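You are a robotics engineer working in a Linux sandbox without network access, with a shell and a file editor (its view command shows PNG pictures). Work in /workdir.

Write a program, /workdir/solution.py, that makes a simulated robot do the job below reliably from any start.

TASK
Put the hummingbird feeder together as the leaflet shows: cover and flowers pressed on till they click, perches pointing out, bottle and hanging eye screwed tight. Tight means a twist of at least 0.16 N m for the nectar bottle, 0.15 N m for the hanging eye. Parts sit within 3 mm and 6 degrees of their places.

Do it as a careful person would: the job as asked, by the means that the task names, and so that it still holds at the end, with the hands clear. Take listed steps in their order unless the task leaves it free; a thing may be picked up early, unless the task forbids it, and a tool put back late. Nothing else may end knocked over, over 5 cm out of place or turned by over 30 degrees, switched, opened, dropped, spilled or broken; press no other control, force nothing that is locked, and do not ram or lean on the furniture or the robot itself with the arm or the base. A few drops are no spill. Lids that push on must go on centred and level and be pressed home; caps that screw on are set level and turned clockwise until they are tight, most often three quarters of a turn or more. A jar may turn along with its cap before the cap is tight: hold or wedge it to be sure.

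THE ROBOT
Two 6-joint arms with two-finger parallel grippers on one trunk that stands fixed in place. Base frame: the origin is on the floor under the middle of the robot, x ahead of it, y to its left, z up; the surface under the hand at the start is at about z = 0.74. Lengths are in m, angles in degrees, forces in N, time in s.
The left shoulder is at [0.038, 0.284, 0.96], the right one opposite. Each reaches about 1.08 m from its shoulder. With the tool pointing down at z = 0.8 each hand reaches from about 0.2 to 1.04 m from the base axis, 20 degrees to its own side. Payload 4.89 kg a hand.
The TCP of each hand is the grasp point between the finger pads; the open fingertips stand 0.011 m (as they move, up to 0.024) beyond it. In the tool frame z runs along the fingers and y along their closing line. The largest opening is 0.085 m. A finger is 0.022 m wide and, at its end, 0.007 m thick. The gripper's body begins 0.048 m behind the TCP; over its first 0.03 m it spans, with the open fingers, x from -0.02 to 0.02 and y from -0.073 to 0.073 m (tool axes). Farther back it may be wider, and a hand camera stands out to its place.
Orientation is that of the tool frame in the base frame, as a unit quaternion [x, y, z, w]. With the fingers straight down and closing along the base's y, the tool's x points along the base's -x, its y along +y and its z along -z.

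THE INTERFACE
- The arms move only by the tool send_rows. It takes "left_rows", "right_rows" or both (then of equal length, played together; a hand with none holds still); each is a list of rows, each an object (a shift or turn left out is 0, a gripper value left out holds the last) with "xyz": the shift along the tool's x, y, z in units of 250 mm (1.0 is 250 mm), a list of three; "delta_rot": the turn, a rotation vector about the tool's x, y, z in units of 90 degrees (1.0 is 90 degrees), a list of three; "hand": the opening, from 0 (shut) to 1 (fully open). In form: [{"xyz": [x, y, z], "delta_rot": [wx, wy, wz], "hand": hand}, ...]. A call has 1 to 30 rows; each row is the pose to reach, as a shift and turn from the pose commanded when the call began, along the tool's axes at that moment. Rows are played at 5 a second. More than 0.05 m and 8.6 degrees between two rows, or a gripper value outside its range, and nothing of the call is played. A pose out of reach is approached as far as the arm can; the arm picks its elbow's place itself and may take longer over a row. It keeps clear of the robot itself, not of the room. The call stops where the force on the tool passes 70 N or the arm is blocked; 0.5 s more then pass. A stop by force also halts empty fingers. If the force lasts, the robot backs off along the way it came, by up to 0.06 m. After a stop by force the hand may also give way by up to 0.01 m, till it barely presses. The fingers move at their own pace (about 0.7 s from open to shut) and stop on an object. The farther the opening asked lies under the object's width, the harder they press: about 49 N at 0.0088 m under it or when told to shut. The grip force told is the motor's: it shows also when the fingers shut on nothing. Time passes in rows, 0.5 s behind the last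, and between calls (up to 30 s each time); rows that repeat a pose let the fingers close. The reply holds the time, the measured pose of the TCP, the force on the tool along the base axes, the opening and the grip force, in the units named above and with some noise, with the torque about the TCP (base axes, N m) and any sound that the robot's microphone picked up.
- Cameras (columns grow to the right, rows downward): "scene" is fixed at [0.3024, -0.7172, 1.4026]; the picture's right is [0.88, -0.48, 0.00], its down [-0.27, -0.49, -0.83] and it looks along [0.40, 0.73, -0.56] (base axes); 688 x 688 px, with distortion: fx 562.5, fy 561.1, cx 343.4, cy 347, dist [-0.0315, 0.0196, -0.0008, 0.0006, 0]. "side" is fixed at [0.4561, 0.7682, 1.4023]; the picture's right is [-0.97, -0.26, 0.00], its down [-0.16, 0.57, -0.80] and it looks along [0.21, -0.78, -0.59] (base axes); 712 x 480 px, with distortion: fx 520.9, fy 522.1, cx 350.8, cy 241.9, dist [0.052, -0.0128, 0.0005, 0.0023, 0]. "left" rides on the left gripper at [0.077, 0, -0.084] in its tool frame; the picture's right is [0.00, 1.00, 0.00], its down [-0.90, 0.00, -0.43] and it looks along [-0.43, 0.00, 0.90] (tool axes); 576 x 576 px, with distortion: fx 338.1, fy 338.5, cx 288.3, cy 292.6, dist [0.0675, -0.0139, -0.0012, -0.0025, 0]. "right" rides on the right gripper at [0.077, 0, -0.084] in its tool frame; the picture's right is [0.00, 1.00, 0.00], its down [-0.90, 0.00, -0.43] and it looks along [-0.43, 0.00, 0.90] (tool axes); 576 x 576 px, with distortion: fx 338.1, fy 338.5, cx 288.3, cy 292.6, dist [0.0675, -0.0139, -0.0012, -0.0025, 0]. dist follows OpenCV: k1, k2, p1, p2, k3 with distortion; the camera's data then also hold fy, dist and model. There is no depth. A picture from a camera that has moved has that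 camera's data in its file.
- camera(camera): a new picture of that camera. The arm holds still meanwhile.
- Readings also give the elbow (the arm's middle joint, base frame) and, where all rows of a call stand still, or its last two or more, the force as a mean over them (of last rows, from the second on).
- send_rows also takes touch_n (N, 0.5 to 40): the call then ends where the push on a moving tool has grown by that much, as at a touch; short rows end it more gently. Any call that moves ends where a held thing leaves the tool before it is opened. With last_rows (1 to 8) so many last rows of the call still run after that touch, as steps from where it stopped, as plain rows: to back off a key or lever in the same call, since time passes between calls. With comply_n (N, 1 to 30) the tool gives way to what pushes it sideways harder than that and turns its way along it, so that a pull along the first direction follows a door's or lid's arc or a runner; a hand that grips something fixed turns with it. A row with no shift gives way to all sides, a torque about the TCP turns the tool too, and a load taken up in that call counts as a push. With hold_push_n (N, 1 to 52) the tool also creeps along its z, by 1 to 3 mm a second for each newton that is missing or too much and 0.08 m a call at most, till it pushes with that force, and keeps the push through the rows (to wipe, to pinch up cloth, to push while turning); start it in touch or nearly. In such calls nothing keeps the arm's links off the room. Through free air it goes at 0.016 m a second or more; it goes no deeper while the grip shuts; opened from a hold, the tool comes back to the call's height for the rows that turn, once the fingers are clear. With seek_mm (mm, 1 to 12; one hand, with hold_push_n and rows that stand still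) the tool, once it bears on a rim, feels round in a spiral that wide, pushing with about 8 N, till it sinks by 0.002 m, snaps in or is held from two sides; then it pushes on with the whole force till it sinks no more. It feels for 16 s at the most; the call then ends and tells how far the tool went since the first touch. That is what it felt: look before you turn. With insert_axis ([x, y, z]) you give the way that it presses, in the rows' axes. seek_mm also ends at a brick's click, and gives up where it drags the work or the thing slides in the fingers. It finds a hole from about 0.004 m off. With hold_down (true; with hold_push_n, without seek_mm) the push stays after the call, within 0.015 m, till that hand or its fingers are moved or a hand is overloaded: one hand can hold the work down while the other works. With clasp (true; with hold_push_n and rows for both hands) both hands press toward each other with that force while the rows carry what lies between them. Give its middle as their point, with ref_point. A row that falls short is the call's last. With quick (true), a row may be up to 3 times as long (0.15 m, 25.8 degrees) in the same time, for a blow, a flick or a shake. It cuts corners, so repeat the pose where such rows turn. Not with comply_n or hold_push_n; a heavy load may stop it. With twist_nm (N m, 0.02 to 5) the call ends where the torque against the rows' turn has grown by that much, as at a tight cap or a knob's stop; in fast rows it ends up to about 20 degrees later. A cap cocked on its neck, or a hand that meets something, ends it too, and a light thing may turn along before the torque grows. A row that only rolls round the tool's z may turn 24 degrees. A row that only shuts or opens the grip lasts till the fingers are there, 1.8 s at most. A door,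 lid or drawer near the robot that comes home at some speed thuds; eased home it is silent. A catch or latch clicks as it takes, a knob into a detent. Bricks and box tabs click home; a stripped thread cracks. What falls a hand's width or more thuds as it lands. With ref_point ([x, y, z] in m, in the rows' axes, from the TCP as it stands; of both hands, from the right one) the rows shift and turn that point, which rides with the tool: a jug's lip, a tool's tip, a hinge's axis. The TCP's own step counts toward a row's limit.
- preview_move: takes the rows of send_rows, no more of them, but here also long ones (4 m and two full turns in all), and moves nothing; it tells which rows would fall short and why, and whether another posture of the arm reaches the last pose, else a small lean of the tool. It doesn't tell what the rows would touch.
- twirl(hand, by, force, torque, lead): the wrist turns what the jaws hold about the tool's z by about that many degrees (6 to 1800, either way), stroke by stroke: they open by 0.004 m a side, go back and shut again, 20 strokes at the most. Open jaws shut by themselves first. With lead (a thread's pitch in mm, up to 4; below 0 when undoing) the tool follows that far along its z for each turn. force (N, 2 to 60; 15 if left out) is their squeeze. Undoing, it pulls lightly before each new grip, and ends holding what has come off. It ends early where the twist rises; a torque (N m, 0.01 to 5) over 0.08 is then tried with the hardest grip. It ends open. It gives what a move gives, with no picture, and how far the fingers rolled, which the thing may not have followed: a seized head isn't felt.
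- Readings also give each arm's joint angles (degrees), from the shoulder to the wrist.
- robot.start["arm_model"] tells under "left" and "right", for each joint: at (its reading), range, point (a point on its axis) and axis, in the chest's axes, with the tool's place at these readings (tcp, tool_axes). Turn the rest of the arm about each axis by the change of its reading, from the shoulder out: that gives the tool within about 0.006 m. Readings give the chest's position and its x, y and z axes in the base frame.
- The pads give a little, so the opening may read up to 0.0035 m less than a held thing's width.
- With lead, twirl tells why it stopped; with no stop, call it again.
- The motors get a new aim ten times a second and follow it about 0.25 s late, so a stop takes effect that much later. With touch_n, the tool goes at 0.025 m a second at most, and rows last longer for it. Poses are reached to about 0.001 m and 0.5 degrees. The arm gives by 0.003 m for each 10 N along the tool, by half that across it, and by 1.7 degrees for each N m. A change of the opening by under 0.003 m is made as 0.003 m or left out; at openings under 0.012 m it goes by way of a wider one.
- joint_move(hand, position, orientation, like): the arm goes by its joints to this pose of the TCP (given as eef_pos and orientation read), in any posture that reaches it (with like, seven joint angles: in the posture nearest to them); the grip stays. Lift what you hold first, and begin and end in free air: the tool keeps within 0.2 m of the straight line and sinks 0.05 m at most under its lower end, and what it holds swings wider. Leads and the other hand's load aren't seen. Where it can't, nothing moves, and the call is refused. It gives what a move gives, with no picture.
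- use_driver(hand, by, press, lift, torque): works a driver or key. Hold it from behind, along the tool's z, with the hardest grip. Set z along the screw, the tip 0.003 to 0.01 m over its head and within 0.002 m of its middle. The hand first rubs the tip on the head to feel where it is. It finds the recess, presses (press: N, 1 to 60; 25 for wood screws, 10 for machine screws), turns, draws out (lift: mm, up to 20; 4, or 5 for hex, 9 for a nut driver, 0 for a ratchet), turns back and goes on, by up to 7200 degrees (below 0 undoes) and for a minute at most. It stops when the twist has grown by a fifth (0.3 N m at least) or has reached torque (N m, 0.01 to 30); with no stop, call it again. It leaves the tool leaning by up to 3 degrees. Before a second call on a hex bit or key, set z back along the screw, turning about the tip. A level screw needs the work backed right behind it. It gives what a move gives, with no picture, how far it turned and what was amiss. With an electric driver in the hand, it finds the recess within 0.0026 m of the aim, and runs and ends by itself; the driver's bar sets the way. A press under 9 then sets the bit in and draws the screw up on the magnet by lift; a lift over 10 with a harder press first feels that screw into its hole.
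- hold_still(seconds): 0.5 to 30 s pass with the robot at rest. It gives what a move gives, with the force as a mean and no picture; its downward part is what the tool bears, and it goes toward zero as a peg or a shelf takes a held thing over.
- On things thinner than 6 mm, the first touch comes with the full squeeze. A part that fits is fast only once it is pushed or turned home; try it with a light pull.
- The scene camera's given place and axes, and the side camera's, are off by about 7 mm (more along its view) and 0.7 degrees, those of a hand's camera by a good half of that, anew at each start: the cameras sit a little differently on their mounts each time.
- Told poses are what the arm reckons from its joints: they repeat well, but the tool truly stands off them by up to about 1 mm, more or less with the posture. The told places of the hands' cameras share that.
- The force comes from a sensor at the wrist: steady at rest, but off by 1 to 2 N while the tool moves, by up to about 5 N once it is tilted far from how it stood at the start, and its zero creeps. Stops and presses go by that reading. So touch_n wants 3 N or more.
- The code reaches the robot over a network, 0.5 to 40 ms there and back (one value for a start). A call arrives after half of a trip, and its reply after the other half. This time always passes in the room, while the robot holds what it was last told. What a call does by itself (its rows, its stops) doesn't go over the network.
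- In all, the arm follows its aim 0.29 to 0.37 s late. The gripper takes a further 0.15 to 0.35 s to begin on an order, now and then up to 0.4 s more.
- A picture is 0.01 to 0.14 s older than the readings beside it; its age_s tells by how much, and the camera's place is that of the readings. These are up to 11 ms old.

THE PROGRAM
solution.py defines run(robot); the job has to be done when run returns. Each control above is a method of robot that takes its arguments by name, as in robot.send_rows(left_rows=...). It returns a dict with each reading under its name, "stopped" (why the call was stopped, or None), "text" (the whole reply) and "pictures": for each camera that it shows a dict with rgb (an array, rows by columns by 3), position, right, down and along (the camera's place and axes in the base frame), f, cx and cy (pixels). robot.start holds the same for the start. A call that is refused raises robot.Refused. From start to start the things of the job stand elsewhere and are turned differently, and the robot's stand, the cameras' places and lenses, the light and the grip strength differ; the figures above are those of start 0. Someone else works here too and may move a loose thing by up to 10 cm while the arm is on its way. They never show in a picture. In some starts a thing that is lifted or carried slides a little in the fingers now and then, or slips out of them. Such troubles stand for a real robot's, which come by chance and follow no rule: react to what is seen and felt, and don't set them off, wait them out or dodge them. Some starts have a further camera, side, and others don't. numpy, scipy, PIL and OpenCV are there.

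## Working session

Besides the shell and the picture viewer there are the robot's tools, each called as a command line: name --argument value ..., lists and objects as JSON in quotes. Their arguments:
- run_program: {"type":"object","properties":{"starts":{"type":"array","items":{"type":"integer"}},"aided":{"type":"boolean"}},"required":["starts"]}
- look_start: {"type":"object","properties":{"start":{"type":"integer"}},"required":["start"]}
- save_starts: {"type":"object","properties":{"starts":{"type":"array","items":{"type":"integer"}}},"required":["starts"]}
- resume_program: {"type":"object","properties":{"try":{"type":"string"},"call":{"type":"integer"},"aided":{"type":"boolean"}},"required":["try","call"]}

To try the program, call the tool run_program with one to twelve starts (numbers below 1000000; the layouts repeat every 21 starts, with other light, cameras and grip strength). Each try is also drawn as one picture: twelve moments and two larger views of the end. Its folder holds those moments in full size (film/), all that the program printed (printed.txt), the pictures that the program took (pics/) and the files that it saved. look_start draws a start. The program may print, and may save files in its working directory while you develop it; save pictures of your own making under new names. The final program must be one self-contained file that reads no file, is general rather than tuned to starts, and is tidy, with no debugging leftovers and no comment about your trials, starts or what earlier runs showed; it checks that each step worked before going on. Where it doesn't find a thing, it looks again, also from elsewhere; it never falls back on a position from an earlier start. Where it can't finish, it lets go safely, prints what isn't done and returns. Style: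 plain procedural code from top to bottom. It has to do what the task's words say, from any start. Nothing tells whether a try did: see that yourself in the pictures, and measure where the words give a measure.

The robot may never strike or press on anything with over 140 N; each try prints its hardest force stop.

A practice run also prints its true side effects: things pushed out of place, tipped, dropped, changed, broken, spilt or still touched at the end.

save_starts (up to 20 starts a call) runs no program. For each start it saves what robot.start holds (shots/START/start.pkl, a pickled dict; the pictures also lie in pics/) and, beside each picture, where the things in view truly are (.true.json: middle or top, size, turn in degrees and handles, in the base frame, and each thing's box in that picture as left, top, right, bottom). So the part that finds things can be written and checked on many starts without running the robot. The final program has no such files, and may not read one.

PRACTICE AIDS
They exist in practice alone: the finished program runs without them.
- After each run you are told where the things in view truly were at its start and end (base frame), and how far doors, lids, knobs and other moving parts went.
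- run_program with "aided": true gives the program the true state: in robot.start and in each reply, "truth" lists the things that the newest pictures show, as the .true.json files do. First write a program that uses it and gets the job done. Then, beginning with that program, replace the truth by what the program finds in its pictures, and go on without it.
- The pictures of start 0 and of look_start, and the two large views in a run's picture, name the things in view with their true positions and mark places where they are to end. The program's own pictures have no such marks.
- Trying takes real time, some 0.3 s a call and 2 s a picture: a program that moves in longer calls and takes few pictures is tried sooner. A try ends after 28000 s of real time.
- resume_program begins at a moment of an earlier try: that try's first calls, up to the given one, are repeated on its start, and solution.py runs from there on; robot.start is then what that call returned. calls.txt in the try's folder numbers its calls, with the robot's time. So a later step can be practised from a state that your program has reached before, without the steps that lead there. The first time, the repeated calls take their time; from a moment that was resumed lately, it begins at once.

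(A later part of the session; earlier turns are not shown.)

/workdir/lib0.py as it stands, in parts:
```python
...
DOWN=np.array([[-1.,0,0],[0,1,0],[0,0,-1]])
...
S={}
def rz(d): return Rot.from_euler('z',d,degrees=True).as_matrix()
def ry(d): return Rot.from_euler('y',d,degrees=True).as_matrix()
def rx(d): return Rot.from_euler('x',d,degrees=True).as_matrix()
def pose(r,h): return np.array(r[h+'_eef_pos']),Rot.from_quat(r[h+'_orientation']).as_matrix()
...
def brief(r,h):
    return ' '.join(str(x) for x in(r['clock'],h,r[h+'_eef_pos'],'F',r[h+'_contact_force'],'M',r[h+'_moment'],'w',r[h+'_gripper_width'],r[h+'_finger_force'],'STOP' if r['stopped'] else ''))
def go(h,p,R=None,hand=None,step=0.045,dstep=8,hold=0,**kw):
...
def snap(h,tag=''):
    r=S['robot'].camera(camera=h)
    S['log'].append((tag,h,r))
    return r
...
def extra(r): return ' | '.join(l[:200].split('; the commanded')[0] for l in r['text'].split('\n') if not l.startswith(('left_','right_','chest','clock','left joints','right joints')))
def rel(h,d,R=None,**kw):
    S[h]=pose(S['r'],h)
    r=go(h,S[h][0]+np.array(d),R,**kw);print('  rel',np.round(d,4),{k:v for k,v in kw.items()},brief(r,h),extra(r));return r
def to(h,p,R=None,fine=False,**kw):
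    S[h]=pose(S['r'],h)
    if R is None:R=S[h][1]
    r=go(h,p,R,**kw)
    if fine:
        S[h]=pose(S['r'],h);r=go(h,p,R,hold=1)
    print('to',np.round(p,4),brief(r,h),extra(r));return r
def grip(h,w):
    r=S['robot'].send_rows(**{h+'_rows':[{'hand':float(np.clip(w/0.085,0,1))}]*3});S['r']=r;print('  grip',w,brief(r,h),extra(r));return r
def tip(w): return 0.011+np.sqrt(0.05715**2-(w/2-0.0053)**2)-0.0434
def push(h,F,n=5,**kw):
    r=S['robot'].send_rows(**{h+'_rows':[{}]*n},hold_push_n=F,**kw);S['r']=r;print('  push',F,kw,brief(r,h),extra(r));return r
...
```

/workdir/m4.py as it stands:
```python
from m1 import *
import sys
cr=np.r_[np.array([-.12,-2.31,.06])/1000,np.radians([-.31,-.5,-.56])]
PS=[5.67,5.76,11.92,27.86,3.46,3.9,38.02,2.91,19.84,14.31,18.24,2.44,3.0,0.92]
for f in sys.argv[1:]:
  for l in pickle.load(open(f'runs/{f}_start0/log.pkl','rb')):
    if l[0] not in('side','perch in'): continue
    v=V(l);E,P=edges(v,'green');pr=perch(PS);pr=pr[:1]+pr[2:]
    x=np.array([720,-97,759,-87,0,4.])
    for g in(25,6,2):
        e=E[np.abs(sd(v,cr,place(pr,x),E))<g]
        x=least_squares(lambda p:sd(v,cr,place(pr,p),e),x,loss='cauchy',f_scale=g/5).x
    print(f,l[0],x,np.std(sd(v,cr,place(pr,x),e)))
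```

resume_program --try "006_start0" --call 98 --aided true

```text
start 0: the program ran to its end; ended at 189 s after 19 calls; force stops 0; side effects: none; picture: runs/008_start0/film.png
truly, at the start (base frame, m): nectar basin middle [0.715, -0.027, 0.754], turned 3.0 degrees; perch middle [0.617, -0.163, 0.754], turned -125.0 degrees; perch middle [0.692, 0.08, 0.754], turned -19.0 degrees; perch middle [0.587, 0.345, 0.754], turned 158.0 degrees; perch middle [0.886, 0.312, 0.754], turned 180.0 degrees; ant moat middle [0.903, 0.077, 0.748], turned 119.0 degrees; feeder cover middle [0.737, 0.212, 0.754], turned -87.0 degrees; feeding flower middle [0.861, -0.089, 0.751], turned 107.0 degrees; feeding flower middle [0.869, -0.311, 0.751], turned 94.0 degrees; feeding flower middle [0.843, -0.37, 0.751], turned 21.0 degrees; feeding flower middle [0.649, -0.23, 0.751], turned 84.0 degrees; nectar bottle middle [0.897, -0.245, 0.768], turned -68.0 degrees; hanging eye middle [0.843, -0.156, 0.747], turned 140.0 degrees; flower holder middle [0.755, -0.265, 0.747], turned -90.0 degrees
truly, at the end (base frame, m): nectar basin middle [0.717, -0.024, 0.754], turned 2.0 degrees; perch middle [0.72, -0.113, 0.772], turned -87.0 degrees; perch middle [0.692, 0.08, 0.754], turned -19.0 degrees; perch middle [0.587, 0.345, 0.754], turned 158.0 degrees; perch middle [0.886, 0.312, 0.754], turned 180.0 degrees; ant moat middle [0.903, 0.077, 0.748], turned 119.0 degrees; feeder cover middle [0.717, -0.024, 0.773], turned -87.0 degrees; feeding flower middle [0.861, -0.089, 0.751], turned 107.0 degrees; feeding flower middle [0.869, -0.311, 0.751], turned 94.0 degrees; feeding flower middle [0.843, -0.37, 0.751], turned 21.0 degrees; feeding flower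 middle [0.672, -0.026, 0.775], turned 84.0 degrees; nectar bottle middle [0.897, -0.245, 0.768], turned -68.0 degrees; hanging eye middle [0.843, -0.156, 0.747], turned 140.0 degrees; flower holder middle [0.755, -0.265, 0.747], turned -90.0 degrees; bottle holder middle [0.968, -0.17, 0.753], turned -103.0 degrees; leaflet middle [1.129, -0.101, 0.873], turned -91.0 degrees
to [ 0.7197 -0.0973  0.7979] 133.7 right [0.7198, -0.0973, 0.7978] F [-1.9, -2.8, 14.4] M [-0.03, -0.04, 0.03] w 0.0121 49.2  
  rel [ 0.     0.    -0.008] {'step': 0.001, 'touch_n': 3} 134.7 right [0.7199, -0.0973, 0.7982] F [-1.4, 0.2, 2.9] M [-0.01, -0.09, 0.01] w 0.0121 49.1 STOP stopped in row 3 (right hand): the force on the tool changed by as much as was asked
  rel [0.     0.002  0.0003] {'step': 0.0005} 136.4 right [0.7194, -0.0952, 0.7981] F [-0.2, -1.0, 2.9] M [-0.07, -0.08, 0.0] w 0.0121 48.7  
   T perch [0.72, -0.112, 0.773] -87.0 0 [0.758, 0.787]
   T feeder cover [0.716, -0.025, 0.773] -88.0 0 [0.759, 0.787]
  grip 0.016 138.0 right [0.7197, -0.0943, 0.7976] F [-0.6, 0.2, 0.0] M [-0.02, -0.08, 0.01] w 0.0155 0.0  
   T perch [0.72, -0.113, 0.772] -87.0 6 [0.755, 0.788]
   T feeder cover [0.717, -0.024, 0.773] -87.0 0 [0.759, 0.787]
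  grip 0.03 139.7 right [0.7197, -0.0943, 0.7976] F [-0.2, 0.2, 0.0] M [-0.03, -0.03, 0.01] w 0.0295 0.1  
  rel [0.   0.   0.03] {'hold': 2} 140.9 right [0.7196, -0.0944, 0.8278] F [-0.4, 0.5, -0.6] M [-0.08, -0.04, 0.0] w 0.0295 0.1  
   T perch [0.72, -0.113, 0.772] -87.0 6 [0.755, 0.788]
   T feeder cover [0.717, -0.024, 0.773] -87.0 0 [0.759, 0.787]
   T perch [0.72, -0.113, 0.772] -87.0 6 [0.755, 0.788]
   T feeder cover [0.717, -0.024, 0.773] -87.0 0 [0.759, 0.787]
  grip 0.085 153.8 right [0.7196, -0.0944, 0.8278] F [-0.2, 0.3, -0.3] M [-0.05, 0.0, -0.01] w 0.0853 0.1  
to [ 0.6  -0.12  0.87] 157.0 right [0.5991, -0.1194, 0.8703] F [0.3, 1.6, 0.1] M [-0.16, 0.04, -0.14] w 0.0853 0.0  
to [ 0.7302 -0.11    0.8317] 158.8 right [0.731, -0.1104, 0.8311] F [0.0, 1.9, 0.6] M [-0.21, 0.05, -0.17] w 0.0853 0.1  
   T perch [0.72, -0.113, 0.772] -87.0 6 [0.755, 0.788]
   T feeder cover [0.717, -0.024, 0.773] -87.0 0 [0.759, 0.787]
```

```bash
cd /workdir; cat runs/008*/printed.txt | cut -c1-130|head -60;python3 m4.py 008
```

```text
to [ 0.7197 -0.0973  0.7979] 133.7 right [0.7198, -0.0973, 0.7978] F [-1.9, -2.8, 14.4] M [-0.03, -0.04, 0.03] w 0.0121 49.2  
  rel [ 0.     0.    -0.008] {'step': 0.001, 'touch_n': 3} 134.7 right [0.7199, -0.0973, 0.7982] F [-1.4, 0.2, 2.9] M [-0.01, -0.0
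  rel [0.     0.002  0.0003] {'step': 0.0005} 136.4 right [0.7194, -0.0952, 0.7981] F [-0.2, -1.0, 2.9] M [-0.07, -0.08, 0.0] w 0.
   T perch [0.72, -0.112, 0.773] -87.0 0 [0.758, 0.787]
   T feeder cover [0.716, -0.025, 0.773] -88.0 0 [0.759, 0.787]
  grip 0.016 138.0 right [0.7197, -0.0943, 0.7976] F [-0.6, 0.2, 0.0] M [-0.02, -0.08, 0.01] w 0.0155 0.0  
   T perch [0.72, -0.113, 0.772] -87.0 6 [0.755, 0.788]
   T feeder cover [0.717, -0.024, 0.773] -87.0 0 [0.759, 0.787]
  grip 0.03 139.7 right [0.7197, -0.0943, 0.7976] F [-0.2, 0.2, 0.0] M [-0.03, -0.03, 0.01] w 0.0295 0.1  
  rel [0.   0.   0.03] {'hold': 2} 140.9 right [0.7196, -0.0944, 0.8278] F [-0.4, 0.5, -0.6] M [-0.08, -0.04, 0.0] w 0.0295 0.1  
   T perch [0.72, -0.113, 0.772] -87.0 6 [0.755, 0.788]
   T feeder cover [0.717, -0.024, 0.773] -87.0 0 [0.759, 0.787]
   T perch [0.72, -0.113, 0.772] -87.0 6 [0.755, 0.788]
   T feeder cover [0.717, -0.024, 0.773] -87.0 0 [0.759, 0.787]
  grip 0.085 153.8 right [0.7196, -0.0944, 0.8278] F [-0.2, 0.3, -0.3] M [-0.05, 0.0, -0.01] w 0.0853 0.1  
to [ 0.6  -0.12  0.87] 157.0 right [0.5991, -0.1194, 0.8703] F [0.3, 1.6, 0.1] M [-0.16, 0.04, -0.14] w 0.0853 0.0  
to [ 0.7302 -0.11    0.8317] 158.8 right [0.731, -0.1104, 0.8311] F [0.0, 1.9, 0.6] M [-0.21, 0.05, -0.17] w 0.0853 0.1  
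   T perch [0.72, -0.113, 0.772] -87.0 6 [0.755, 0.788]
   T feeder cover [0.717, -0.024, 0.773] -87.0 0 [0.759, 0.787]
008 side [718.83 -93.84 760.47 -87.08   0.19   6.44] 0.4892332644540019
008 side [718.82 -93.82 760.51 -87.06   0.15   6.47] 0.4945732884251275
```

```bash
cd /workdir; tail -1 runs/008*/calls.txt; cat > e7.py <<'E'
def run(robot):
    S['robot']=robot;S['r']=robot.hold_still(seconds=0.5);S['log']=[]
    for h in('left','right'): S[h]=pose(S['r'],h)
    h='right'
    def tp(r=None):
        r=r or robot.camera(camera='scene')
        return [(t['name'][:5],t['centre'],t['yaw'],t['tilt']) for t in r['truth'] if t['name'] in('perch','feeder cover') and abs(t['centre'][0]-0.72)<0.02]
    to(h,[0.65,-0.12,0.9],DOWN)
    to('left',[0.717,-0.024,0.9],DOWN,hand=0.6)
    h='left'
    zc=0.773+tip(0.038)
    to(h,[0.717,-0.024,zc+0.02],DOWN,fine=True);to(h,[0.717,-0.024,zc],DOWN);grip(h,0)
    rel(h,[0,0,0.01],hold=2);p,R=S[h]
    for a in np.arange(0,2.61,0.1):
        r=go(h,p,rx(a)@R,hold=1)
        print(round(a,1),np.round(Rot.from_matrix(pose(r,h)[1]@R.T).as_rotvec(degrees=True),2),tp())
    go(h,p,R);rel(h,[0,0,-0.015],step=0.001,touch_n=4)
    print(tp())
E
cat lib0.py e7.py | sed "s/to(h,\[0.65,-0.12,0.9\],DOWN)/to(h,[0.6,-0.35,0.95],DOWN)/" > solution.py
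```

```text
117 189.4 s camera
```

resume_program --try "008_start0" --call 115 --aided true

```text
start 0: the program ran to its end; ended at 235 s after 65 calls; force stops 0; side effects: hf cover is still touched; picture: runs/009_start0/film.png
truly, at the start (base frame, m): nectar basin middle [0.715, -0.027, 0.754], turned 3.0 degrees; perch middle [0.617, -0.163, 0.754], turned -125.0 degrees; perch middle [0.692, 0.08, 0.754], turned -19.0 degrees; perch middle [0.587, 0.345, 0.754], turned 158.0 degrees; perch middle [0.886, 0.312, 0.754], turned 180.0 degrees; ant moat middle [0.903, 0.077, 0.748], turned 119.0 degrees; feeder cover middle [0.737, 0.212, 0.754], turned -87.0 degrees; feeding flower middle [0.861, -0.089, 0.751], turned 107.0 degrees; feeding flower middle [0.869, -0.311, 0.751], turned 94.0 degrees; feeding flower middle [0.843, -0.37, 0.751], turned 21.0 degrees; feeding flower middle [0.649, -0.23, 0.751], turned 84.0 degrees; nectar bottle middle [0.897, -0.245, 0.768], turned -68.0 degrees; hanging eye middle [0.843, -0.156, 0.747], turned 140.0 degrees; flower holder middle [0.755, -0.265, 0.747], turned -90.0 degrees
truly, at the end (base frame, m): nectar basin middle [0.717, -0.024, 0.754], turned 2.0 degrees; perch middle [0.72, -0.112, 0.772], turned -87.0 degrees; perch middle [0.692, 0.08, 0.754], turned -19.0 degrees; perch middle [0.587, 0.345, 0.754], turned 158.0 degrees; perch middle [0.886, 0.312, 0.754], turned 180.0 degrees; ant moat middle [0.903, 0.077, 0.748], turned 119.0 degrees; feeder cover middle [0.717, -0.024, 0.773], turned -87.0 degrees; feeding flower middle [0.861, -0.089, 0.751], turned 107.0 degrees; feeding flower middle [0.869, -0.311, 0.751], turned 94.0 degrees; feeding flower middle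 [0.843, -0.37, 0.751], turned 21.0 degrees; nectar bottle middle [0.897, -0.245, 0.768], turned -68.0 degrees; hanging eye middle [0.843, -0.156, 0.747], turned 140.0 degrees; flower holder middle [0.755, -0.265, 0.747], turned -90.0 degrees; bottle holder middle [0.968, -0.17, 0.753], turned -103.0 degrees; leaflet middle [1.129, -0.101, 0.873], turned -91.0 degrees
7.0, 7), ('feede', [0.716, -0.023, 0.784], -87.0, 1)]
0.8 [0.69 0.23 0.  ] [('perch', [0.72, -0.112, 0.781], -87.0, 7), ('feede', [0.716, -0.023, 0.784], -87.0, 1)]
0.9 [0.69 0.23 0.  ] [('perch', [0.72, -0.112, 0.781], -87.0, 7), ('feede', [0.716, -0.023, 0.784], -87.0, 1)]
1.0 [0.69 0.23 0.  ] [('perch', [0.72, -0.112, 0.781], -87.0, 7), ('feede', [0.716, -0.023, 0.784], -87.0, 1)]
1.1 [0.69 0.23 0.  ] [('perch', [0.72, -0.112, 0.781], -87.0, 7), ('feede', [0.716, -0.023, 0.784], -87.0, 1)]
1.2 [1.15 0.   0.  ] [('perch', [0.72, -0.112, 0.78], -87.0, 7), ('feede', [0.717, -0.023, 0.783], -87.0, 1)]
1.3 [1.15 0.   0.  ] [('perch', [0.72, -0.112, 0.78], -87.0, 7), ('feede', [0.717, -0.023, 0.783], -87.0, 1)]
1.4 [1.15 0.   0.  ] [('perch', [0.72, -0.112, 0.78], -87.0, 7), ('feede', [0.717, -0.023, 0.783], -87.0, 1)]
1.5 [1.15 0.   0.  ] [('perch', [0.72, -0.112, 0.78], -87.0, 7), ('feede', [0.717, -0.023, 0.783], -87.0, 1)]
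1.6 [1.15 0.   0.  ] [('perch', [0.72, -0.112, 0.78], -87.0, 7), ('feede', [0.717, -0.023, 0.783], -87.0, 1)]
1.7 [ 1.37  0.46 -0.11] [('perch', [0.72, -0.112, 0.78], -87.0, 8), ('feede', [0.716, -0.023, 0.783], -87.0, 1)]
1.8 [1.83 0.23 0.  ] [('perch', [0.72, -0.112, 0.779], -87.0, 8), ('feede', [0.716, -0.023, 0.783], -87.0, 2)]
1.9 [1.83 0.23 0.  ] [('perch', [0.72, -0.112, 0.779], -87.0, 8), ('feede', [0.716, -0.023, 0.784], -87.0, 2)]
2.0 [1.83 0.23 0.  ] [('perch', [0.72, -0.112, 0.779], -87.0, 8), ('feede', [0.716, -0.023, 0.784], -87.0, 2)]
2.1 [1.83 0.23 0.  ] [('perch', [0.72, -0.112, 0.779], -87.0, 8), ('feede', [0.716, -0.023, 0.784], -87.0, 2)]
2.2 [1.83 0.23 0.  ] [('perch', [0.72, -0.112, 0.779], -87.0, 8), ('feede', [0.716, -0.023, 0.784], -87.0, 2)]
2.3 [1.83 0.23 0.  ] [('perch', [0.72, -0.112, 0.779], -87.0, 8), ('feede', [0.716, -0.023, 0.784], -87.0, 2)]
2.4 [ 2.29 -0.11  0.  ] [('perch', [0.72, -0.112, 0.778], -87.0, 9), ('feede', [0.716, -0.023, 0.783], -87.0, 2)]
2.5 [ 2.29 -0.11  0.  ] [('perch', [0.72, -0.112, 0.778], -87.0, 9), ('feede', [0.716, -0.023, 0.783], -87.0, 2)]
2.6 [ 2.29 -0.11  0.  ] [('perch', [0.72, -0.112, 0.778], -87.0, 9), ('feede', [0.716, -0.023, 0.783], -87.0, 2)]
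  rel [ 0.     0.    -0.015] {'step': 0.001, 'touch_n': 4} 235.4 left [0.7169, -0.0236, 0.7958] F [-0.3, -0.2, 0.3] M [0.03, -0.08, 0.0] w 0.0387 48.3 STOP stopped in row 15 (left hand): the force on the tool changed by as much as was asked
[('perch', [0.72, -0.112, 0.772], -87.0, 6), ('feede', [0.717, -0.024, 0.773], -87.0, 0)]
```

```bash
cd /workdir; cat runs/009*/printed.txt | cut -c1-150|head -60;tail -1 runs/009*/calls.txt
```

```text
to [ 0.6  -0.35  0.95] 192.4 right [0.5989, -0.3499, 0.9503] F [0.0, 1.1, 0.5] M [-0.16, 0.02, -0.01] w 0.0853 0.1  
to [ 0.717 -0.024  0.9  ] 195.5 left [0.7175, -0.0228, 0.9007] F [-0.2, -0.1, -0.4] M [0.0, -0.04, 0.0] w 0.0508 0.1  
to [ 0.717  -0.024   0.8161] 198.4 left [0.7171, -0.0245, 0.8155] F [-0.1, -0.1, -0.7] M [0.02, -0.03, 0.0] w 0.0508 0.0  
to [ 0.717  -0.024   0.7961] 199.2 left [0.7167, -0.0236, 0.7958] F [0.0, -0.4, 0.0] M [0.06, 0.0, 0.0] w 0.0508 0.0  
  grip 0 201.1 left [0.7167, -0.0235, 0.7962] F [0.2, 0.2, 0.0] M [0.02, 0.01, 0.01] w 0.0387 48.5  
  rel [0.   0.   0.01] {'hold': 2} 202.3 left [0.717, -0.0235, 0.8062] F [-0.2, 0.4, -2.0] M [-0.05, -0.05, -0.01] w 0.0387 49.0  
0.0 [0. 0. 0.] [('perch', [0.72, -0.112, 0.781], -87.0, 6), ('feede', [0.716, -0.023, 0.783], -87.0, 0)]
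0.1 [0. 0. 0.] [('perch', [0.72, -0.112, 0.781], -87.0, 6), ('feede', [0.716, -0.023, 0.783], -87.0, 0)]
0.2 [0. 0. 0.] [('perch', [0.72, -0.112, 0.781], -87.0, 6), ('feede', [0.716, -0.023, 0.783], -87.0, 0)]
0.3 [0. 0. 0.] [('perch', [0.72, -0.112, 0.781], -87.0, 6), ('feede', [0.716, -0.023, 0.783], -87.0, 0)]
0.4 [0. 0. 0.] [('perch', [0.72, -0.112, 0.781], -87.0, 6), ('feede', [0.716, -0.023, 0.783], -87.0, 0)]
0.5 [0. 0. 0.] [('perch', [0.72, -0.112, 0.781], -87.0, 6), ('feede', [0.716, -0.023, 0.783], -87.0, 0)]
0.6 [0.69 0.23 0.  ] [('perch', [0.72, -0.112, 0.781], -87.0, 7), ('feede', [0.717, -0.023, 0.784], -87.0, 1)]
0.7 [0.69 0.23 0.  ] [('perch', [0.72, -0.112, 0.781], -87.0, 7), ('feede', [0.716, -0.023, 0.784], -87.0, 1)]
0.8 [0.69 0.23 0.  ] [('perch', [0.72, -0.112, 0.781], -87.0, 7), ('feede', [0.716, -0.023, 0.784], -87.0, 1)]
0.9 [0.69 0.23 0.  ] [('perch', [0.72, -0.112, 0.781], -87.0, 7), ('feede', [0.716, -0.023, 0.784], -87.0, 1)]
1.0 [0.69 0.23 0.  ] [('perch', [0.72, -0.112, 0.781], -87.0, 7), ('feede', [0.716, -0.023, 0.784], -87.0, 1)]
1.1 [0.69 0.23 0.  ] [('perch', [0.72, -0.112, 0.781], -87.0, 7), ('feede', [0.716, -0.023, 0.784], -87.0, 1)]
1.2 [1.15 0.   0.  ] [('perch', [0.72, -0.112, 0.78], -87.0, 7), ('feede', [0.717, -0.023, 0.783], -87.0, 1)]
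1.3 [1.15 0.   0.  ] [('perch', [0.72, -0.112, 0.78], -87.0, 7), ('feede', [0.717, -0.023, 0.783], -87.0, 1)]
1.4 [1.15 0.   0.  ] [('perch', [0.72, -0.112, 0.78], -87.0, 7), ('feede', [0.717, -0.023, 0.783], -87.0, 1)]
1.5 [1.15 0.   0.  ] [('perch', [0.72, -0.112, 0.78], -87.0, 7), ('feede', [0.717, -0.023, 0.783], -87.0, 1)]
1.6 [1.15 0.   0.  ] [('perch', [0.72, -0.112, 0.78], -87.0, 7), ('feede', [0.717, -0.023, 0.783], -87.0, 1)]
1.7 [ 1.37  0.46 -0.11] [('perch', [0.72, -0.112, 0.78], -87.0, 8), ('feede', [0.716, -0.023, 0.783], -87.0, 1)]
1.8 [1.83 0.23 0.  ] [('perch', [0.72, -0.112, 0.779], -87.0, 8), ('feede', [0.716, -0.023, 0.783], -87.0, 2)]
1.9 [1.83 0.23 0.  ] [('perch', [0.72, -0.112, 0.779], -87.0, 8), ('feede', [0.716, -0.023, 0.784], -87.0, 2)]
2.0 [1.83 0.23 0.  ] [('perch', [0.72, -0.112, 0.779], -87.0, 8), ('feede', [0.716, -0.023, 0.784], -87.0, 2)]
2.1 [1.83 0.23 0.  ] [('perch', [0.72, -0.112, 0.779], -87.0, 8), ('feede', [0.716, -0.023, 0.784], -87.0, 2)]
2.2 [1.83 0.23 0.  ] [('perch', [0.72, -0.112, 0.779], -87.0, 8), ('feede', [0.716, -0.023, 0.784], -87.0, 2)]
2.3 [1.83 0.23 0.  ] [('perch', [0.72, -0.112, 0.779], -87.0, 8), ('feede', [0.716, -0.023, 0.784], -87.0, 2)]
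2.4 [ 2.29 -0.11  0.  ] [('perch', [0.72, -0.112, 0.778], -87.0, 9), ('feede', [0.716, -0.023, 0.783], -87.0, 2)]
2.5 [ 2.29 -0.11  0.  ] [('perch', [0.72, -0.112, 0.778], -87.0, 9), ('feede', [0.716, -0.023, 0.783], -87.0, 2)]
2.6 [ 2.29 -0.11  0.  ] [('perch', [0.72, -0.112, 0.778], -87.0, 9), ('feede', [0.716, -0.023, 0.783], -87.0, 2)]
  rel [ 0.     0.    -0.015] {'step': 0.001, 'touch_n': 4} 235.4 left [0.7169, -0.0236, 0.7958] F [-0.3, -0.2, 0.3] M [0.03, -0.08, 0.0] w 0.0387 48.3
[('perch', [0.72, -0.112, 0.772], -87.0, 6), ('feede', [0.717, -0.024, 0.773], -87.0, 0)]
180 235.4 s camera
```

```bash
cd /workdir; cat > e8.py <<'E'
def run(robot):
    S['robot']=robot;S['r']=robot.hold_still(seconds=0.5);S['log']=[]
    for h in('left','right'): S[h]=pose(S['r'],h)
    def tp(r=None):
        r=r or robot.camera(camera='side')
        print('   T',[(t['name'][:5],t['centre'],t['yaw'],t['tilt']) for t in r['truth'] if t['name'] in('perch','feeder cover') and abs(t['centre'][0]-0.72)<0.02])
    h='left'
    grip(h,0.06);rel(h,[0,0,0.06])
    R=rz(-90)@ry(-50)@DOWN;c=np.array([0.717,-0.024,0.785])
    p=c-R[:,2]*0.016
    to(h,p+[0,0,0.06],R);to(h,p,R);grip(h,0)
    rel(h,[0,0,-0.006],step=0.001)
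    h='right'
    b=np.array([0.7204,-0.094,0.787+0.024])
    to(h,b+[0,0,0.05],rz(3)@DOWN,hand=0);to(h,b+[0,0,0.005]);rel(h,[0,0,-0.01],step=0.001,touch_n=3)
    for F in(10,20,30,40,50): push(h,F);tp()
    push(h,1);rel(h,[0,0,0.03]);tp()
    grip(h,0.03)
    for a in(3,5,-4):
        to(h,b+[0,0,-0.012],rz(93)@DOWN) if a!=3 else (to(h,b+[0,0,0.02],rz(93)@DOWN),to(h,b+[0,0,-0.012],rz(93)@DOWN))
        grip(h,0.010);tp()
        rel(h,[0,0,0],rz(93+a)@DOWN,hold=2);tp()
        grip(h,0.02);tp();S['r']=robot.hold_still(seconds=5);tp()
E
cat lib0.py e8.py > solution.py
```

```text
(no output)
```

resume_program --try "009_start0" --call 179 --aided true

```text
start 0: the program ran to its end; ended at 302 s after 52 calls; force stops 0; side effects: hf cover is still touched; picture: runs/010_start0/film.png
truly, at the start (base frame, m): nectar basin middle [0.715, -0.027, 0.754], turned 3.0 degrees; perch middle [0.617, -0.163, 0.754], turned -125.0 degrees; perch middle [0.692, 0.08, 0.754], turned -19.0 degrees; perch middle [0.587, 0.345, 0.754], turned 158.0 degrees; perch middle [0.886, 0.312, 0.754], turned 180.0 degrees; ant moat middle [0.903, 0.077, 0.748], turned 119.0 degrees; feeder cover middle [0.737, 0.212, 0.754], turned -87.0 degrees; feeding flower middle [0.861, -0.089, 0.751], turned 107.0 degrees; feeding flower middle [0.869, -0.311, 0.751], turned 94.0 degrees; feeding flower middle [0.843, -0.37, 0.751], turned 21.0 degrees; feeding flower middle [0.649, -0.23, 0.751], turned 84.0 degrees; nectar bottle middle [0.897, -0.245, 0.768], turned -68.0 degrees; hanging eye middle [0.843, -0.156, 0.747], turned 140.0 degrees; flower holder middle [0.755, -0.265, 0.747], turned -90.0 degrees
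truly, at the end (base frame, m): nectar basin middle [0.717, -0.024, 0.754], turned 3.0 degrees; perch middle [0.721, -0.113, 0.772], turned -87.0 degrees; perch middle [0.692, 0.08, 0.754], turned -19.0 degrees; perch middle [0.587, 0.345, 0.754], turned 158.0 degrees; perch middle [0.886, 0.312, 0.754], turned 180.0 degrees; ant moat middle [0.903, 0.077, 0.748], turned 119.0 degrees; feeder cover middle [0.717, -0.024, 0.773], turned -87.0 degrees; feeding flower middle [0.861, -0.089, 0.751], turned 107.0 degrees; feeding flower middle [0.869, -0.311, 0.751], turned 94.0 degrees; feeding flower middle [0.843, -0.37, 0.751], turned 21.0 degrees; feeding flower middle [0.672, -0.026, 0.776], turned 84.0 degrees; nectar bottle middle [0.897, -0.245, 0.768], turned -68.0 degrees; hanging eye middle [0.843, -0.156, 0.747], turned 140.0 degrees; flower holder middle [0.755, -0.265, 0.747], turned -90.0 degrees; bottle holder middle [0.968, -0.17, 0.753], turned -103.0 degrees; leaflet middle [1.129, -0.101, 0.873], turned -91.0 degrees
 -0.094   0.799 ] 268.9 right [0.7204, -0.0936, 0.7989] F [-0.4, 0.7, 0.7] M [-0.09, -0.06, 0.01] w 0.0301 0.1  
  grip 0.01 270.7 right [0.7205, -0.0937, 0.799] F [-0.5, 1.1, 1.0] M [-0.15, -0.08, 0.01] w 0.0121 19.0  
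   T [('perch', [0.722, -0.112, 0.772], -87.0, 5), ('feede', [0.717, -0.024, 0.773], -87.0, 0)]
  rel [0 0 0] {'hold': 2} 272.0 right [0.7206, -0.0936, 0.799] F [-0.5, 1.1, 1.0] M [-0.09, -0.06, -0.07] w 0.0121 19.4  
   T [('perch', [0.722, -0.112, 0.772], -85.0, 5), ('feede', [0.717, -0.024, 0.773], -86.0, 0)]
  grip 0.02 273.6 right [0.7206, -0.0935, 0.7991] F [-0.3, 0.5, 0.6] M [-0.05, -0.04, 0.0] w 0.0201 0.1  
   T [('perch', [0.722, -0.113, 0.771], -87.0, 6), ('feede', [0.717, -0.024, 0.773], -87.0, 0)]
   T [('perch', [0.722, -0.113, 0.771], -87.0, 6), ('feede', [0.717, -0.024, 0.773], -87.0, 0)]
to [ 0.7204 -0.094   0.799 ] 280.1 right [0.7204, -0.0947, 0.7989] F [-0.1, 0.6, 0.4] M [-0.07, 0.0, 0.0] w 0.0201 0.1  
  grip 0.01 281.9 right [0.7206, -0.0948, 0.799] F [0.0, 0.6, 1.0] M [-0.07, -0.06, 0.0] w 0.0121 18.2  
   T [('perch', [0.721, -0.112, 0.773], -87.0, 4), ('feede', [0.717, -0.024, 0.773], -87.0, 0)]
  rel [0 0 0] {'hold': 2} 283.1 right [0.7207, -0.0946, 0.799] F [2.5, 0.4, 1.2] M [-0.22, -0.09, -0.17] w 0.0124 18.5  
   T [('perch', [0.722, -0.112, 0.773], -83.0, 4), ('feede', [0.716, -0.024, 0.773], -87.0, 0)]
  grip 0.02 285.0 right [0.7207, -0.0946, 0.799] F [-0.4, 0.4, 0.7] M [-0.04, -0.06, 0.0] w 0.0201 0.2  
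   T [('perch', [0.722, -0.113, 0.771], -87.0, 6), ('feede', [0.717, -0.024, 0.773], -87.0, 0)]
   T [('perch', [0.722, -0.113, 0.772], -87.0, 6), ('feede', [0.717, -0.024, 0.773], -87.0, 0)]
to [ 0.7204 -0.094   0.799 ] 291.4 right [0.7194, -0.0939, 0.799] F [0.0, 0.6, 0.1] M [-0.07, 0.0, 0.0] w 0.0201 0.1  
  grip 0.01 293.2 right [0.7199, -0.0938, 0.7992] F [0.9, 0.4, 0.4] M [-0.04, -0.03, -0.01] w 0.0121 18.3  
   T [('perch', [0.721, -0.113, 0.773], -87.0, 6), ('feede', [0.717, -0.024, 0.773], -87.0, 0)]
  rel [0 0 0] {'hold': 2} 294.5 right [0.72, -0.0935, 0.7991] F [0.4, 1.4, 1.1] M [-0.2, -0.03, 0.18] w 0.0124 18.5  
   T [('perch', [0.72, -0.113, 0.773], -90.0, 5), ('feede', [0.717, -0.024, 0.773], -87.0, 0)]
  grip 0.02 296.1 right [0.72, -0.0935, 0.7991] F [-0.3, 0.8, 0.2] M [-0.12, -0.05, 0.0] w 0.0201 0.0  
   T [('perch', [0.721, -0.113, 0.772], -87.0, 6), ('feede', [0.717, -0.024, 0.773], -87.0, 0)]
   T [('perch', [0.721, -0.113, 0.772], -87.0, 6), ('feede', [0.717, -0.024, 0.773], -87.0, 0)]
```

```bash
cd /workdir; cat runs/010*/printed.txt | cut -c1-170|head -60;tail -1 runs/010*/calls.txt
```

```text
  grip 0.06 238.0 left [0.7168, -0.0237, 0.7961] F [-0.3, 0.1, 0.2] M [-0.02, -0.06, 0.01] w 0.0601 0.0  
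  rel [0.   0.   0.06] {} 239.1 left [0.7165, -0.0237, 0.856] F [-0.1, 0.0, -0.9] M [0.0, -0.04, -0.01] w 0.0601 0.0  
to [ 0.717  -0.0117  0.8553] 242.3 left [0.717, -0.0116, 0.8557] F [0.9, 0.0, -0.1] M [-0.03, 0.18, -0.2] w 0.0601 0.1  
to [ 0.717  -0.0117  0.7953] 243.3 left [0.717, -0.0118, 0.7951] F [1.3, 0.0, 0.9] M [-0.02, 0.26, -0.24] w 0.0601 0.2  
  grip 0 245.1 left [0.7167, -0.0118, 0.7952] F [1.5, 0.0, 0.2] M [0.02, 0.2, -0.21] w 0.0387 48.1  
  rel [ 0.     0.    -0.006] {'step': 0.001} 247.2 left [0.7167, -0.0117, 0.7951] F [-1.7, -0.3, 13.3] M [0.0, 0.34, -0.21] w 0.0387 48.2  
to [ 0.7204 -0.094   0.861 ] 249.3 right [0.7196, -0.0939, 0.8606] F [-0.6, 0.5, 0.7] M [-0.07, -0.1, 0.0] w 0.0 39.5  
to [ 0.7204 -0.094   0.816 ] 250.3 right [0.7212, -0.0937, 0.816] F [-0.7, 0.3, 0.5] M [-0.04, -0.1, 0.01] w 0.0 39.1  
  rel [ 0.    0.   -0.01] {'step': 0.001, 'touch_n': 3} 252.4 right [0.7211, -0.0941, 0.8114] F [-0.6, 0.9, 0.9] M [-0.09, -0.1, 0.01] w 0.0 39.5 STOP stopped in row 8 (r
  push 10 {} 254.1 right [0.7213, -0.094, 0.8111] F [-2.4, -0.2, 10.4] M [-0.07, 0.04, 0.02] w 0.0 39.3  
   T [('perch', [0.721, -0.112, 0.773], -87.0, 0), ('feede', [0.717, -0.024, 0.773], -87.0, 0)]
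  push 20 {} 255.7 right [0.7216, -0.0941, 0.8109] F [-4.9, -1.3, 19.0] M [-0.11, 0.1, 0.06] w 0.0 39.4  
   T [('perch', [0.721, -0.113, 0.772], -87.0, 1), ('feede', [0.717, -0.024, 0.773], -87.0, 0)]
  push 30 {} 257.4 right [0.7218, -0.0945, 0.8105] F [-6.1, -3.4, 28.9] M [-0.15, 0.13, 0.09] w 0.0 39.3  
   T [('perch', [0.722, -0.113, 0.772], -87.0, 1), ('feede', [0.717, -0.024, 0.774], -87.0, 1)]
  push 40 {} 259.1 right [0.7226, -0.095, 0.81] F [-8.2, -5.2, 41.2] M [-0.19, 0.29, 0.19] w 0.0 38.8  
   T [('perch', [0.722, -0.113, 0.771], -87.0, 2), ('feede', [0.717, -0.025, 0.775], -87.0, 2)]
  push 50 {} 260.7 right [0.723, -0.0953, 0.8096] F [-9.5, -7.1, 50.6] M [-0.18, 0.32, 0.24] w 0.0 38.8  
   T [('perch', [0.723, -0.113, 0.771], -87.0, 3), ('feede', [0.717, -0.025, 0.776], -86.0, 3)]
  push 1 {} 262.4 right [0.7213, -0.0941, 0.8109] F [0.3, 1.6, 2.7] M [-0.03, -0.05, 0.0] w 0.0 39.5  
  rel [0.   0.   0.03] {} 263.2 right [0.721, -0.0941, 0.8402] F [-0.4, 0.7, -0.2] M [-0.09, -0.05, -0.02] w 0.0 39.8  
   T [('perch', [0.723, -0.112, 0.771], -87.0, 7), ('feede', [0.717, -0.024, 0.773], -86.0, 0)]
  grip 0.03 265.1 right [0.7209, -0.094, 0.8403] F [-0.5, 0.4, -0.3] M [-0.05, -0.07, -0.02] w 0.0301 0.1  
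to [ 0.7204 -0.094   0.831 ] 268.1 right [0.7209, -0.0941, 0.8304] F [-0.3, 0.4, 0.5] M [-0.05, -0.03, 0.02] w 0.0301 0.0  
to [ 0.7204 -0.094   0.799 ] 268.9 right [0.7204, -0.0936, 0.7989] F [-0.4, 0.7, 0.7] M [-0.09, -0.06, 0.01] w 0.0301 0.1  
  grip 0.01 270.7 right [0.7205, -0.0937, 0.799] F [-0.5, 1.1, 1.0] M [-0.15, -0.08, 0.01] w 0.0121 19.0  
   T [('perch', [0.722, -0.112, 0.772], -87.0, 5), ('feede', [0.717, -0.024, 0.773], -87.0, 0)]
  rel [0 0 0] {'hold': 2} 272.0 right [0.7206, -0.0936, 0.799] F [-0.5, 1.1, 1.0] M [-0.09, -0.06, -0.07] w 0.0121 19.4  
   T [('perch', [0.722, -0.112, 0.772], -85.0, 5), ('feede', [0.717, -0.024, 0.773], -86.0, 0)]
  grip 0.02 273.6 right [0.7206, -0.0935, 0.7991] F [-0.3, 0.5, 0.6] M [-0.05, -0.04, 0.0] w 0.0201 0.1  
   T [('perch', [0.722, -0.113, 0.771], -87.0, 6), ('feede', [0.717, -0.024, 0.773], -87.0, 0)]
   T [('perch', [0.722, -0.113, 0.771], -87.0, 6), ('feede', [0.717, -0.024, 0.773], -87.0, 0)]
to [ 0.7204 -0.094   0.799 ] 280.1 right [0.7204, -0.0947, 0.7989] F [-0.1, 0.6, 0.4] M [-0.07, 0.0, 0.0] w 0.0201 0.1  
  grip 0.01 281.9 right [0.7206, -0.0948, 0.799] F [0.0, 0.6, 1.0] M [-0.07, -0.06, 0.0] w 0.0121 18.2  
   T [('perch', [0.721, -0.112, 0.773], -87.0, 4), ('feede', [0.717, -0.024, 0.773], -87.0, 0)]
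  rel [0 0 0] {'hold': 2} 283.1 right [0.7207, -0.0946, 0.799] F [2.5, 0.4, 1.2] M [-0.22, -0.09, -0.17] w 0.0124 18.5  
   T [('perch', [0.722, -0.112, 0.773], -83.0, 4), ('feede', [0.716, -0.024, 0.773], -87.0, 0)]
  grip 0.02 285.0 right [0.7207, -0.0946, 0.799] F [-0.4, 0.4, 0.7] M [-0.04, -0.06, 0.0] w 0.0201 0.2  
   T [('perch', [0.722, -0.113, 0.771], -87.0, 6), ('feede', [0.717, -0.024, 0.773], -87.0, 0)]
   T [('perch', [0.722, -0.113, 0.772], -87.0, 6), ('feede', [0.717, -0.024, 0.773], -87.0, 0)]
to [ 0.7204 -0.094   0.799 ] 291.4 right [0.7194, -0.0939, 0.799] F [0.0, 0.6, 0.1] M [-0.07, 0.0, 0.0] w 0.0201 0.1  
  grip 0.01 293.2 right [0.7199, -0.0938, 0.7992] F [0.9, 0.4, 0.4] M [-0.04, -0.03, -0.01] w 0.0121 18.3  
   T [('perch', [0.721, -0.113, 0.773], -87.0, 6), ('feede', [0.717, -0.024, 0.773], -87.0, 0)]
  rel [0 0 0] {'hold': 2} 294.5 right [0.72, -0.0935, 0.7991] F [0.4, 1.4, 1.1] M [-0.2, -0.03, 0.18] w 0.0124 18.5  
   T [('perch', [0.72, -0.113, 0.773], -90.0, 5), ('feede', [0.717, -0.024, 0.773], -87.0, 0)]
  grip 0.02 296.1 right [0.72, -0.0935, 0.7991] F [-0.3, 0.8, 0.2] M [-0.12, -0.05, 0.0] w 0.0201 0.0  
   T [('perch', [0.721, -0.113, 0.772], -87.0, 6), ('feede', [0.717, -0.024, 0.773], -87.0, 0)]
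   T [('perch', [0.721, -0.113, 0.772], -87.0, 6), ('feede', [0.717, -0.024, 0.773], -87.0, 0)]
231 301.7 s camera
```

```bash
cd /workdir; cat > e9.py <<'E'
def frame(z,x):
    z=np.array(z,float);z/=np.linalg.norm(z);x=np.array(x,float);x-=z*(x@z);x/=np.linalg.norm(x);return np.c_[x,np.cross(z,x),z]
def tp(*names,cam='side'):
    r=S['robot'].camera(camera=cam)
    print('   T',[(t['name'][-6:],t['centre'],t['yaw'],t['tilt']) for t in r['truth'] if any(n in t['name'] for n in names)])
def roll(h,deg,step=8,**kw):
    n=int(np.ceil(abs(deg)/step))
    r=S['robot'].send_rows(**{h+'_rows':[{'delta_rot':[0,0,deg*k/n/90]} for k in range(1,n+1)]},**kw);S['r']=r;print('  roll',deg,kw,brief(r,h),r[h+'_joint angles'][6],extra(r));return r
def run(robot):
    S['robot']=robot;S['r']=robot.hold_still(seconds=0.5);S['log']=[]
    for h in('left','right'): S[h]=pose(S['r'],h)
    grip('left',0.085);rel('left',[0,0,0.08]);to('left',[0.62,0.3,0.98],DOWN)
    h='right';u=rz(-68)@[1,0,0];g=np.array([0.897,-0.245,0.768])-0.015*u
    R=frame([0,0,-1],-u);p=g+[0,0,0.008]
    to(h,p+[0,0,0.08],R);to(h,p+[0,0,0.04],R,fine=True);to(h,p,R);grip(h,0);rel(h,[0,0,0.1],hold=2);snap(h,'bottle held')
    H=np.array([0.62,0,0.92]);a=np.array([0,1,1])/2**.5;za=np.array([0,1,-1])/2**.5
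    to(h,H-0.008*za,frame(za,-a),fine=True);tp('bottle')
    h='left';R=frame(-a,[-1,0,0]);p=H+a*0.044
    to(h,p+a*0.09,R,hold=2);snap(h,'see bottle');to(h,p+a*0.045,R,hold=2);snap(h,'see bottle');to(h,p,R,fine=True);snap('right','both');grip(h,0);tp('bottle')
    grip('right',0.085);rel('right',-za*0.1);to('right',[0.6,-0.3,0.98],DOWN);tp('bottle')
    C=np.array([0.717,-0.0237,0]);z=0.787+0.092
    to(h,C+[0,0,z+0.03],rz(90)@DOWN,hold=2);snap(h,'bottle held2');to(h,C+[0,0,z+0.003],rz(90)@DOWN,fine=True)
    rel(h,[0,0,-0.025],step=0.001,touch_n=4);tp('bottle','cover')
    push(h,5);push(h,10);tp('bottle','cover')
    pickle.dump(S['log'],open('log.pkl','wb'))
E
cat lib0.py e9.py > solution.py
```

```text
(no output)
```

resume_program --try "009_start0" --call 179 --aided true

```text
start 0: the program ran to its end; ended at 283 s after 36 calls; force stops 0; side effects: hf bottle is still touched; picture: runs/011_start0/film.png
truly, at the start (base frame, m): nectar basin middle [0.715, -0.027, 0.754], turned 3.0 degrees; perch middle [0.617, -0.163, 0.754], turned -125.0 degrees; perch middle [0.692, 0.08, 0.754], turned -19.0 degrees; perch middle [0.587, 0.345, 0.754], turned 158.0 degrees; perch middle [0.886, 0.312, 0.754], turned 180.0 degrees; ant moat middle [0.903, 0.077, 0.748], turned 119.0 degrees; feeder cover middle [0.737, 0.212, 0.754], turned -87.0 degrees; feeding flower middle [0.861, -0.089, 0.751], turned 107.0 degrees; feeding flower middle [0.869, -0.311, 0.751], turned 94.0 degrees; feeding flower middle [0.843, -0.37, 0.751], turned 21.0 degrees; feeding flower middle [0.649, -0.23, 0.751], turned 84.0 degrees; nectar bottle middle [0.897, -0.245, 0.768], turned -68.0 degrees; hanging eye middle [0.843, -0.156, 0.747], turned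 140.0 degrees; flower holder middle [0.755, -0.265, 0.747], turned -90.0 degrees
truly, at the end (base frame, m): nectar basin middle [0.717, -0.024, 0.754], turned 2.0 degrees; perch middle [0.721, -0.113, 0.771], turned -87.0 degrees; perch middle [0.692, 0.08, 0.754], turned -19.0 degrees; perch middle [0.587, 0.345, 0.754], turned 158.0 degrees; perch middle [0.886, 0.312, 0.754], turned 180.0 degrees; ant moat middle [0.903, 0.077, 0.748], turned 119.0 degrees; feeder cover middle [0.717, -0.024, 0.773], turned -87.0 degrees; feeding flower middle [0.861, -0.089, 0.751], turned 107.0 degrees; feeding flower middle [0.869, -0.311, 0.751], turned 94.0 degrees; feeding flower middle [0.843, -0.37, 0.751], turned 21.0 degrees; feeding flower middle [0.672, -0.026, 0.775], turned 84.0 degrees; nectar bottle middle [0.717, -0.024, 0.84], turned -6.0 degrees; hanging eye middle [0.843, -0.156, 0.747], turned 140.0 degrees; flower holder middle [0.755, -0.265, 0.747], turned -90.0 degrees; bottle holder middle [0.968, -0.17, 0.753], turned -103.0 degrees; leaflet middle [1.129, -0.101, 0.873], turned -91.0 degrees
[ 0.8914 -0.2311  0.776 ] 247.1 right [0.8922, -0.2306, 0.7762] F [-0.2, 0.8, 0.9] M [-0.11, -0.03, 0.0] w 0.0853 0.0  
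  grip 0 249.6 right [0.8914, -0.2312, 0.7763] F [-0.1, 0.5, 0.8] M [-0.08, -0.02, 0.0] w 0.0555 49.1  
  rel [0.  0.  0.1] {'hold': 2} 251.2 right [0.8915, -0.2311, 0.8764] F [-0.7, 0.9, -0.6] M [-0.11, -0.1, -0.02] w 0.0555 48.9  
to [ 0.62   -0.0057  0.9257] 256.9 right [0.6203, -0.0054, 0.9256] F [1.3, -0.1, 0.4] M [-0.07, 0.1, 0.15] w 0.0555 48.6  
   T [('bottle', [0.62, 0.011, 0.93], -91.0, 45), ('holder', [0.968, -0.17, 0.753], -103.0, 0)]
to [0.62   0.0948 1.0148] 259.1 left [0.6211, 0.0947, 1.0149] F [0.9, -0.4, 0.3] M [0.05, 0.19, -0.18] w 0.0853 0.0  
to [0.62   0.0629 0.9829] 260.6 left [0.6195, 0.0629, 0.9829] F [1.2, -0.1, -0.2] M [-0.02, 0.21, -0.2] w 0.0853 0.0  
to [0.62   0.0311 0.9511] 262.5 left [0.6203, 0.0318, 0.9511] F [1.2, -0.1, 0.3] M [0.02, 0.21, -0.21] w 0.0853 0.0  
  grip 0 264.3 left [0.6203, 0.0319, 0.9516] F [1.6, 0.1, 0.8] M [-0.3, 0.3, -0.21] w 0.0561 48.1  
   T [('bottle', [0.62, 0.01, 0.93], -91.0, 45), ('holder', [0.968, -0.17, 0.753], -103.0, 0)]
  grip 0.085 266.0 right [0.6203, -0.0056, 0.9253] F [1.3, 0.2, 1.1] M [-0.13, 0.1, 0.14] w 0.0853 0.1  
  rel [-0.     -0.0707  0.0707] {} 267.3 right [0.62, -0.0774, 0.9962] F [0.9, 0.1, 0.6] M [-0.07, 0.08, 0.1] w 0.0853 0.0  
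to [ 0.6  -0.3   0.98] 270.6 right [0.6002, -0.2997, 0.9805] F [0.0, 1.2, 0.4] M [-0.17, 0.01, 0.0] w 0.0853 0.0  
   T [('bottle', [0.62, 0.01, 0.93], -91.0, 45)]
to [ 0.717  -0.0237  0.909 ] 274.2 left [0.7159, -0.0239, 0.9085] F [-0.2, -0.4, -0.2] M [0.06, -0.04, 0.0] w 0.0555 46.5  
to [ 0.717  -0.0237  0.882 ] 276.1 left [0.7171, -0.0238, 0.8819] F [0.2, -0.1, 0.5] M [0.01, 0.02, 0.01] w 0.0555 46.9  
  rel [ 0.     0.    -0.025] {'step': 0.001, 'touch_n': 4} 279.9 left [0.7168, -0.0237, 0.8707] F [0.1, 0.3, 0.6] M [-0.05, -0.04, 0.01] w 0.0555 46.7 STOP stopped in row 16 (left hand): the force on the tool changed by as much as was asked
   T [(' cover', [0.717, -0.024, 0.773], -87.0, 0), ('bottle', [0.717, -0.024, 0.84], -6.0, 0), ('holder', [0.968, -0.17, 0.753], -103.0, 0)]
  push 5 {} 281.5 left [0.7169, -0.0237, 0.8707] F [-0.6, 0.6, 3.9] M [-0.01, 0.02, 0.02] w 0.0555 47.1  
  push 10 {} 283.1 left [0.7169, -0.0237, 0.8707] F [-1.9, 1.8, 11.5] M [0.01, 0.13, 0.01] w 0.0555 46.5  
   T [(' cover', [0.717, -0.024, 0.773], -87.0, 0), ('bottle', [0.717, -0.024, 0.84], -6.0, 0), ('holder', [0.968, -0.17, 0.753], -103.0, 0)]
```

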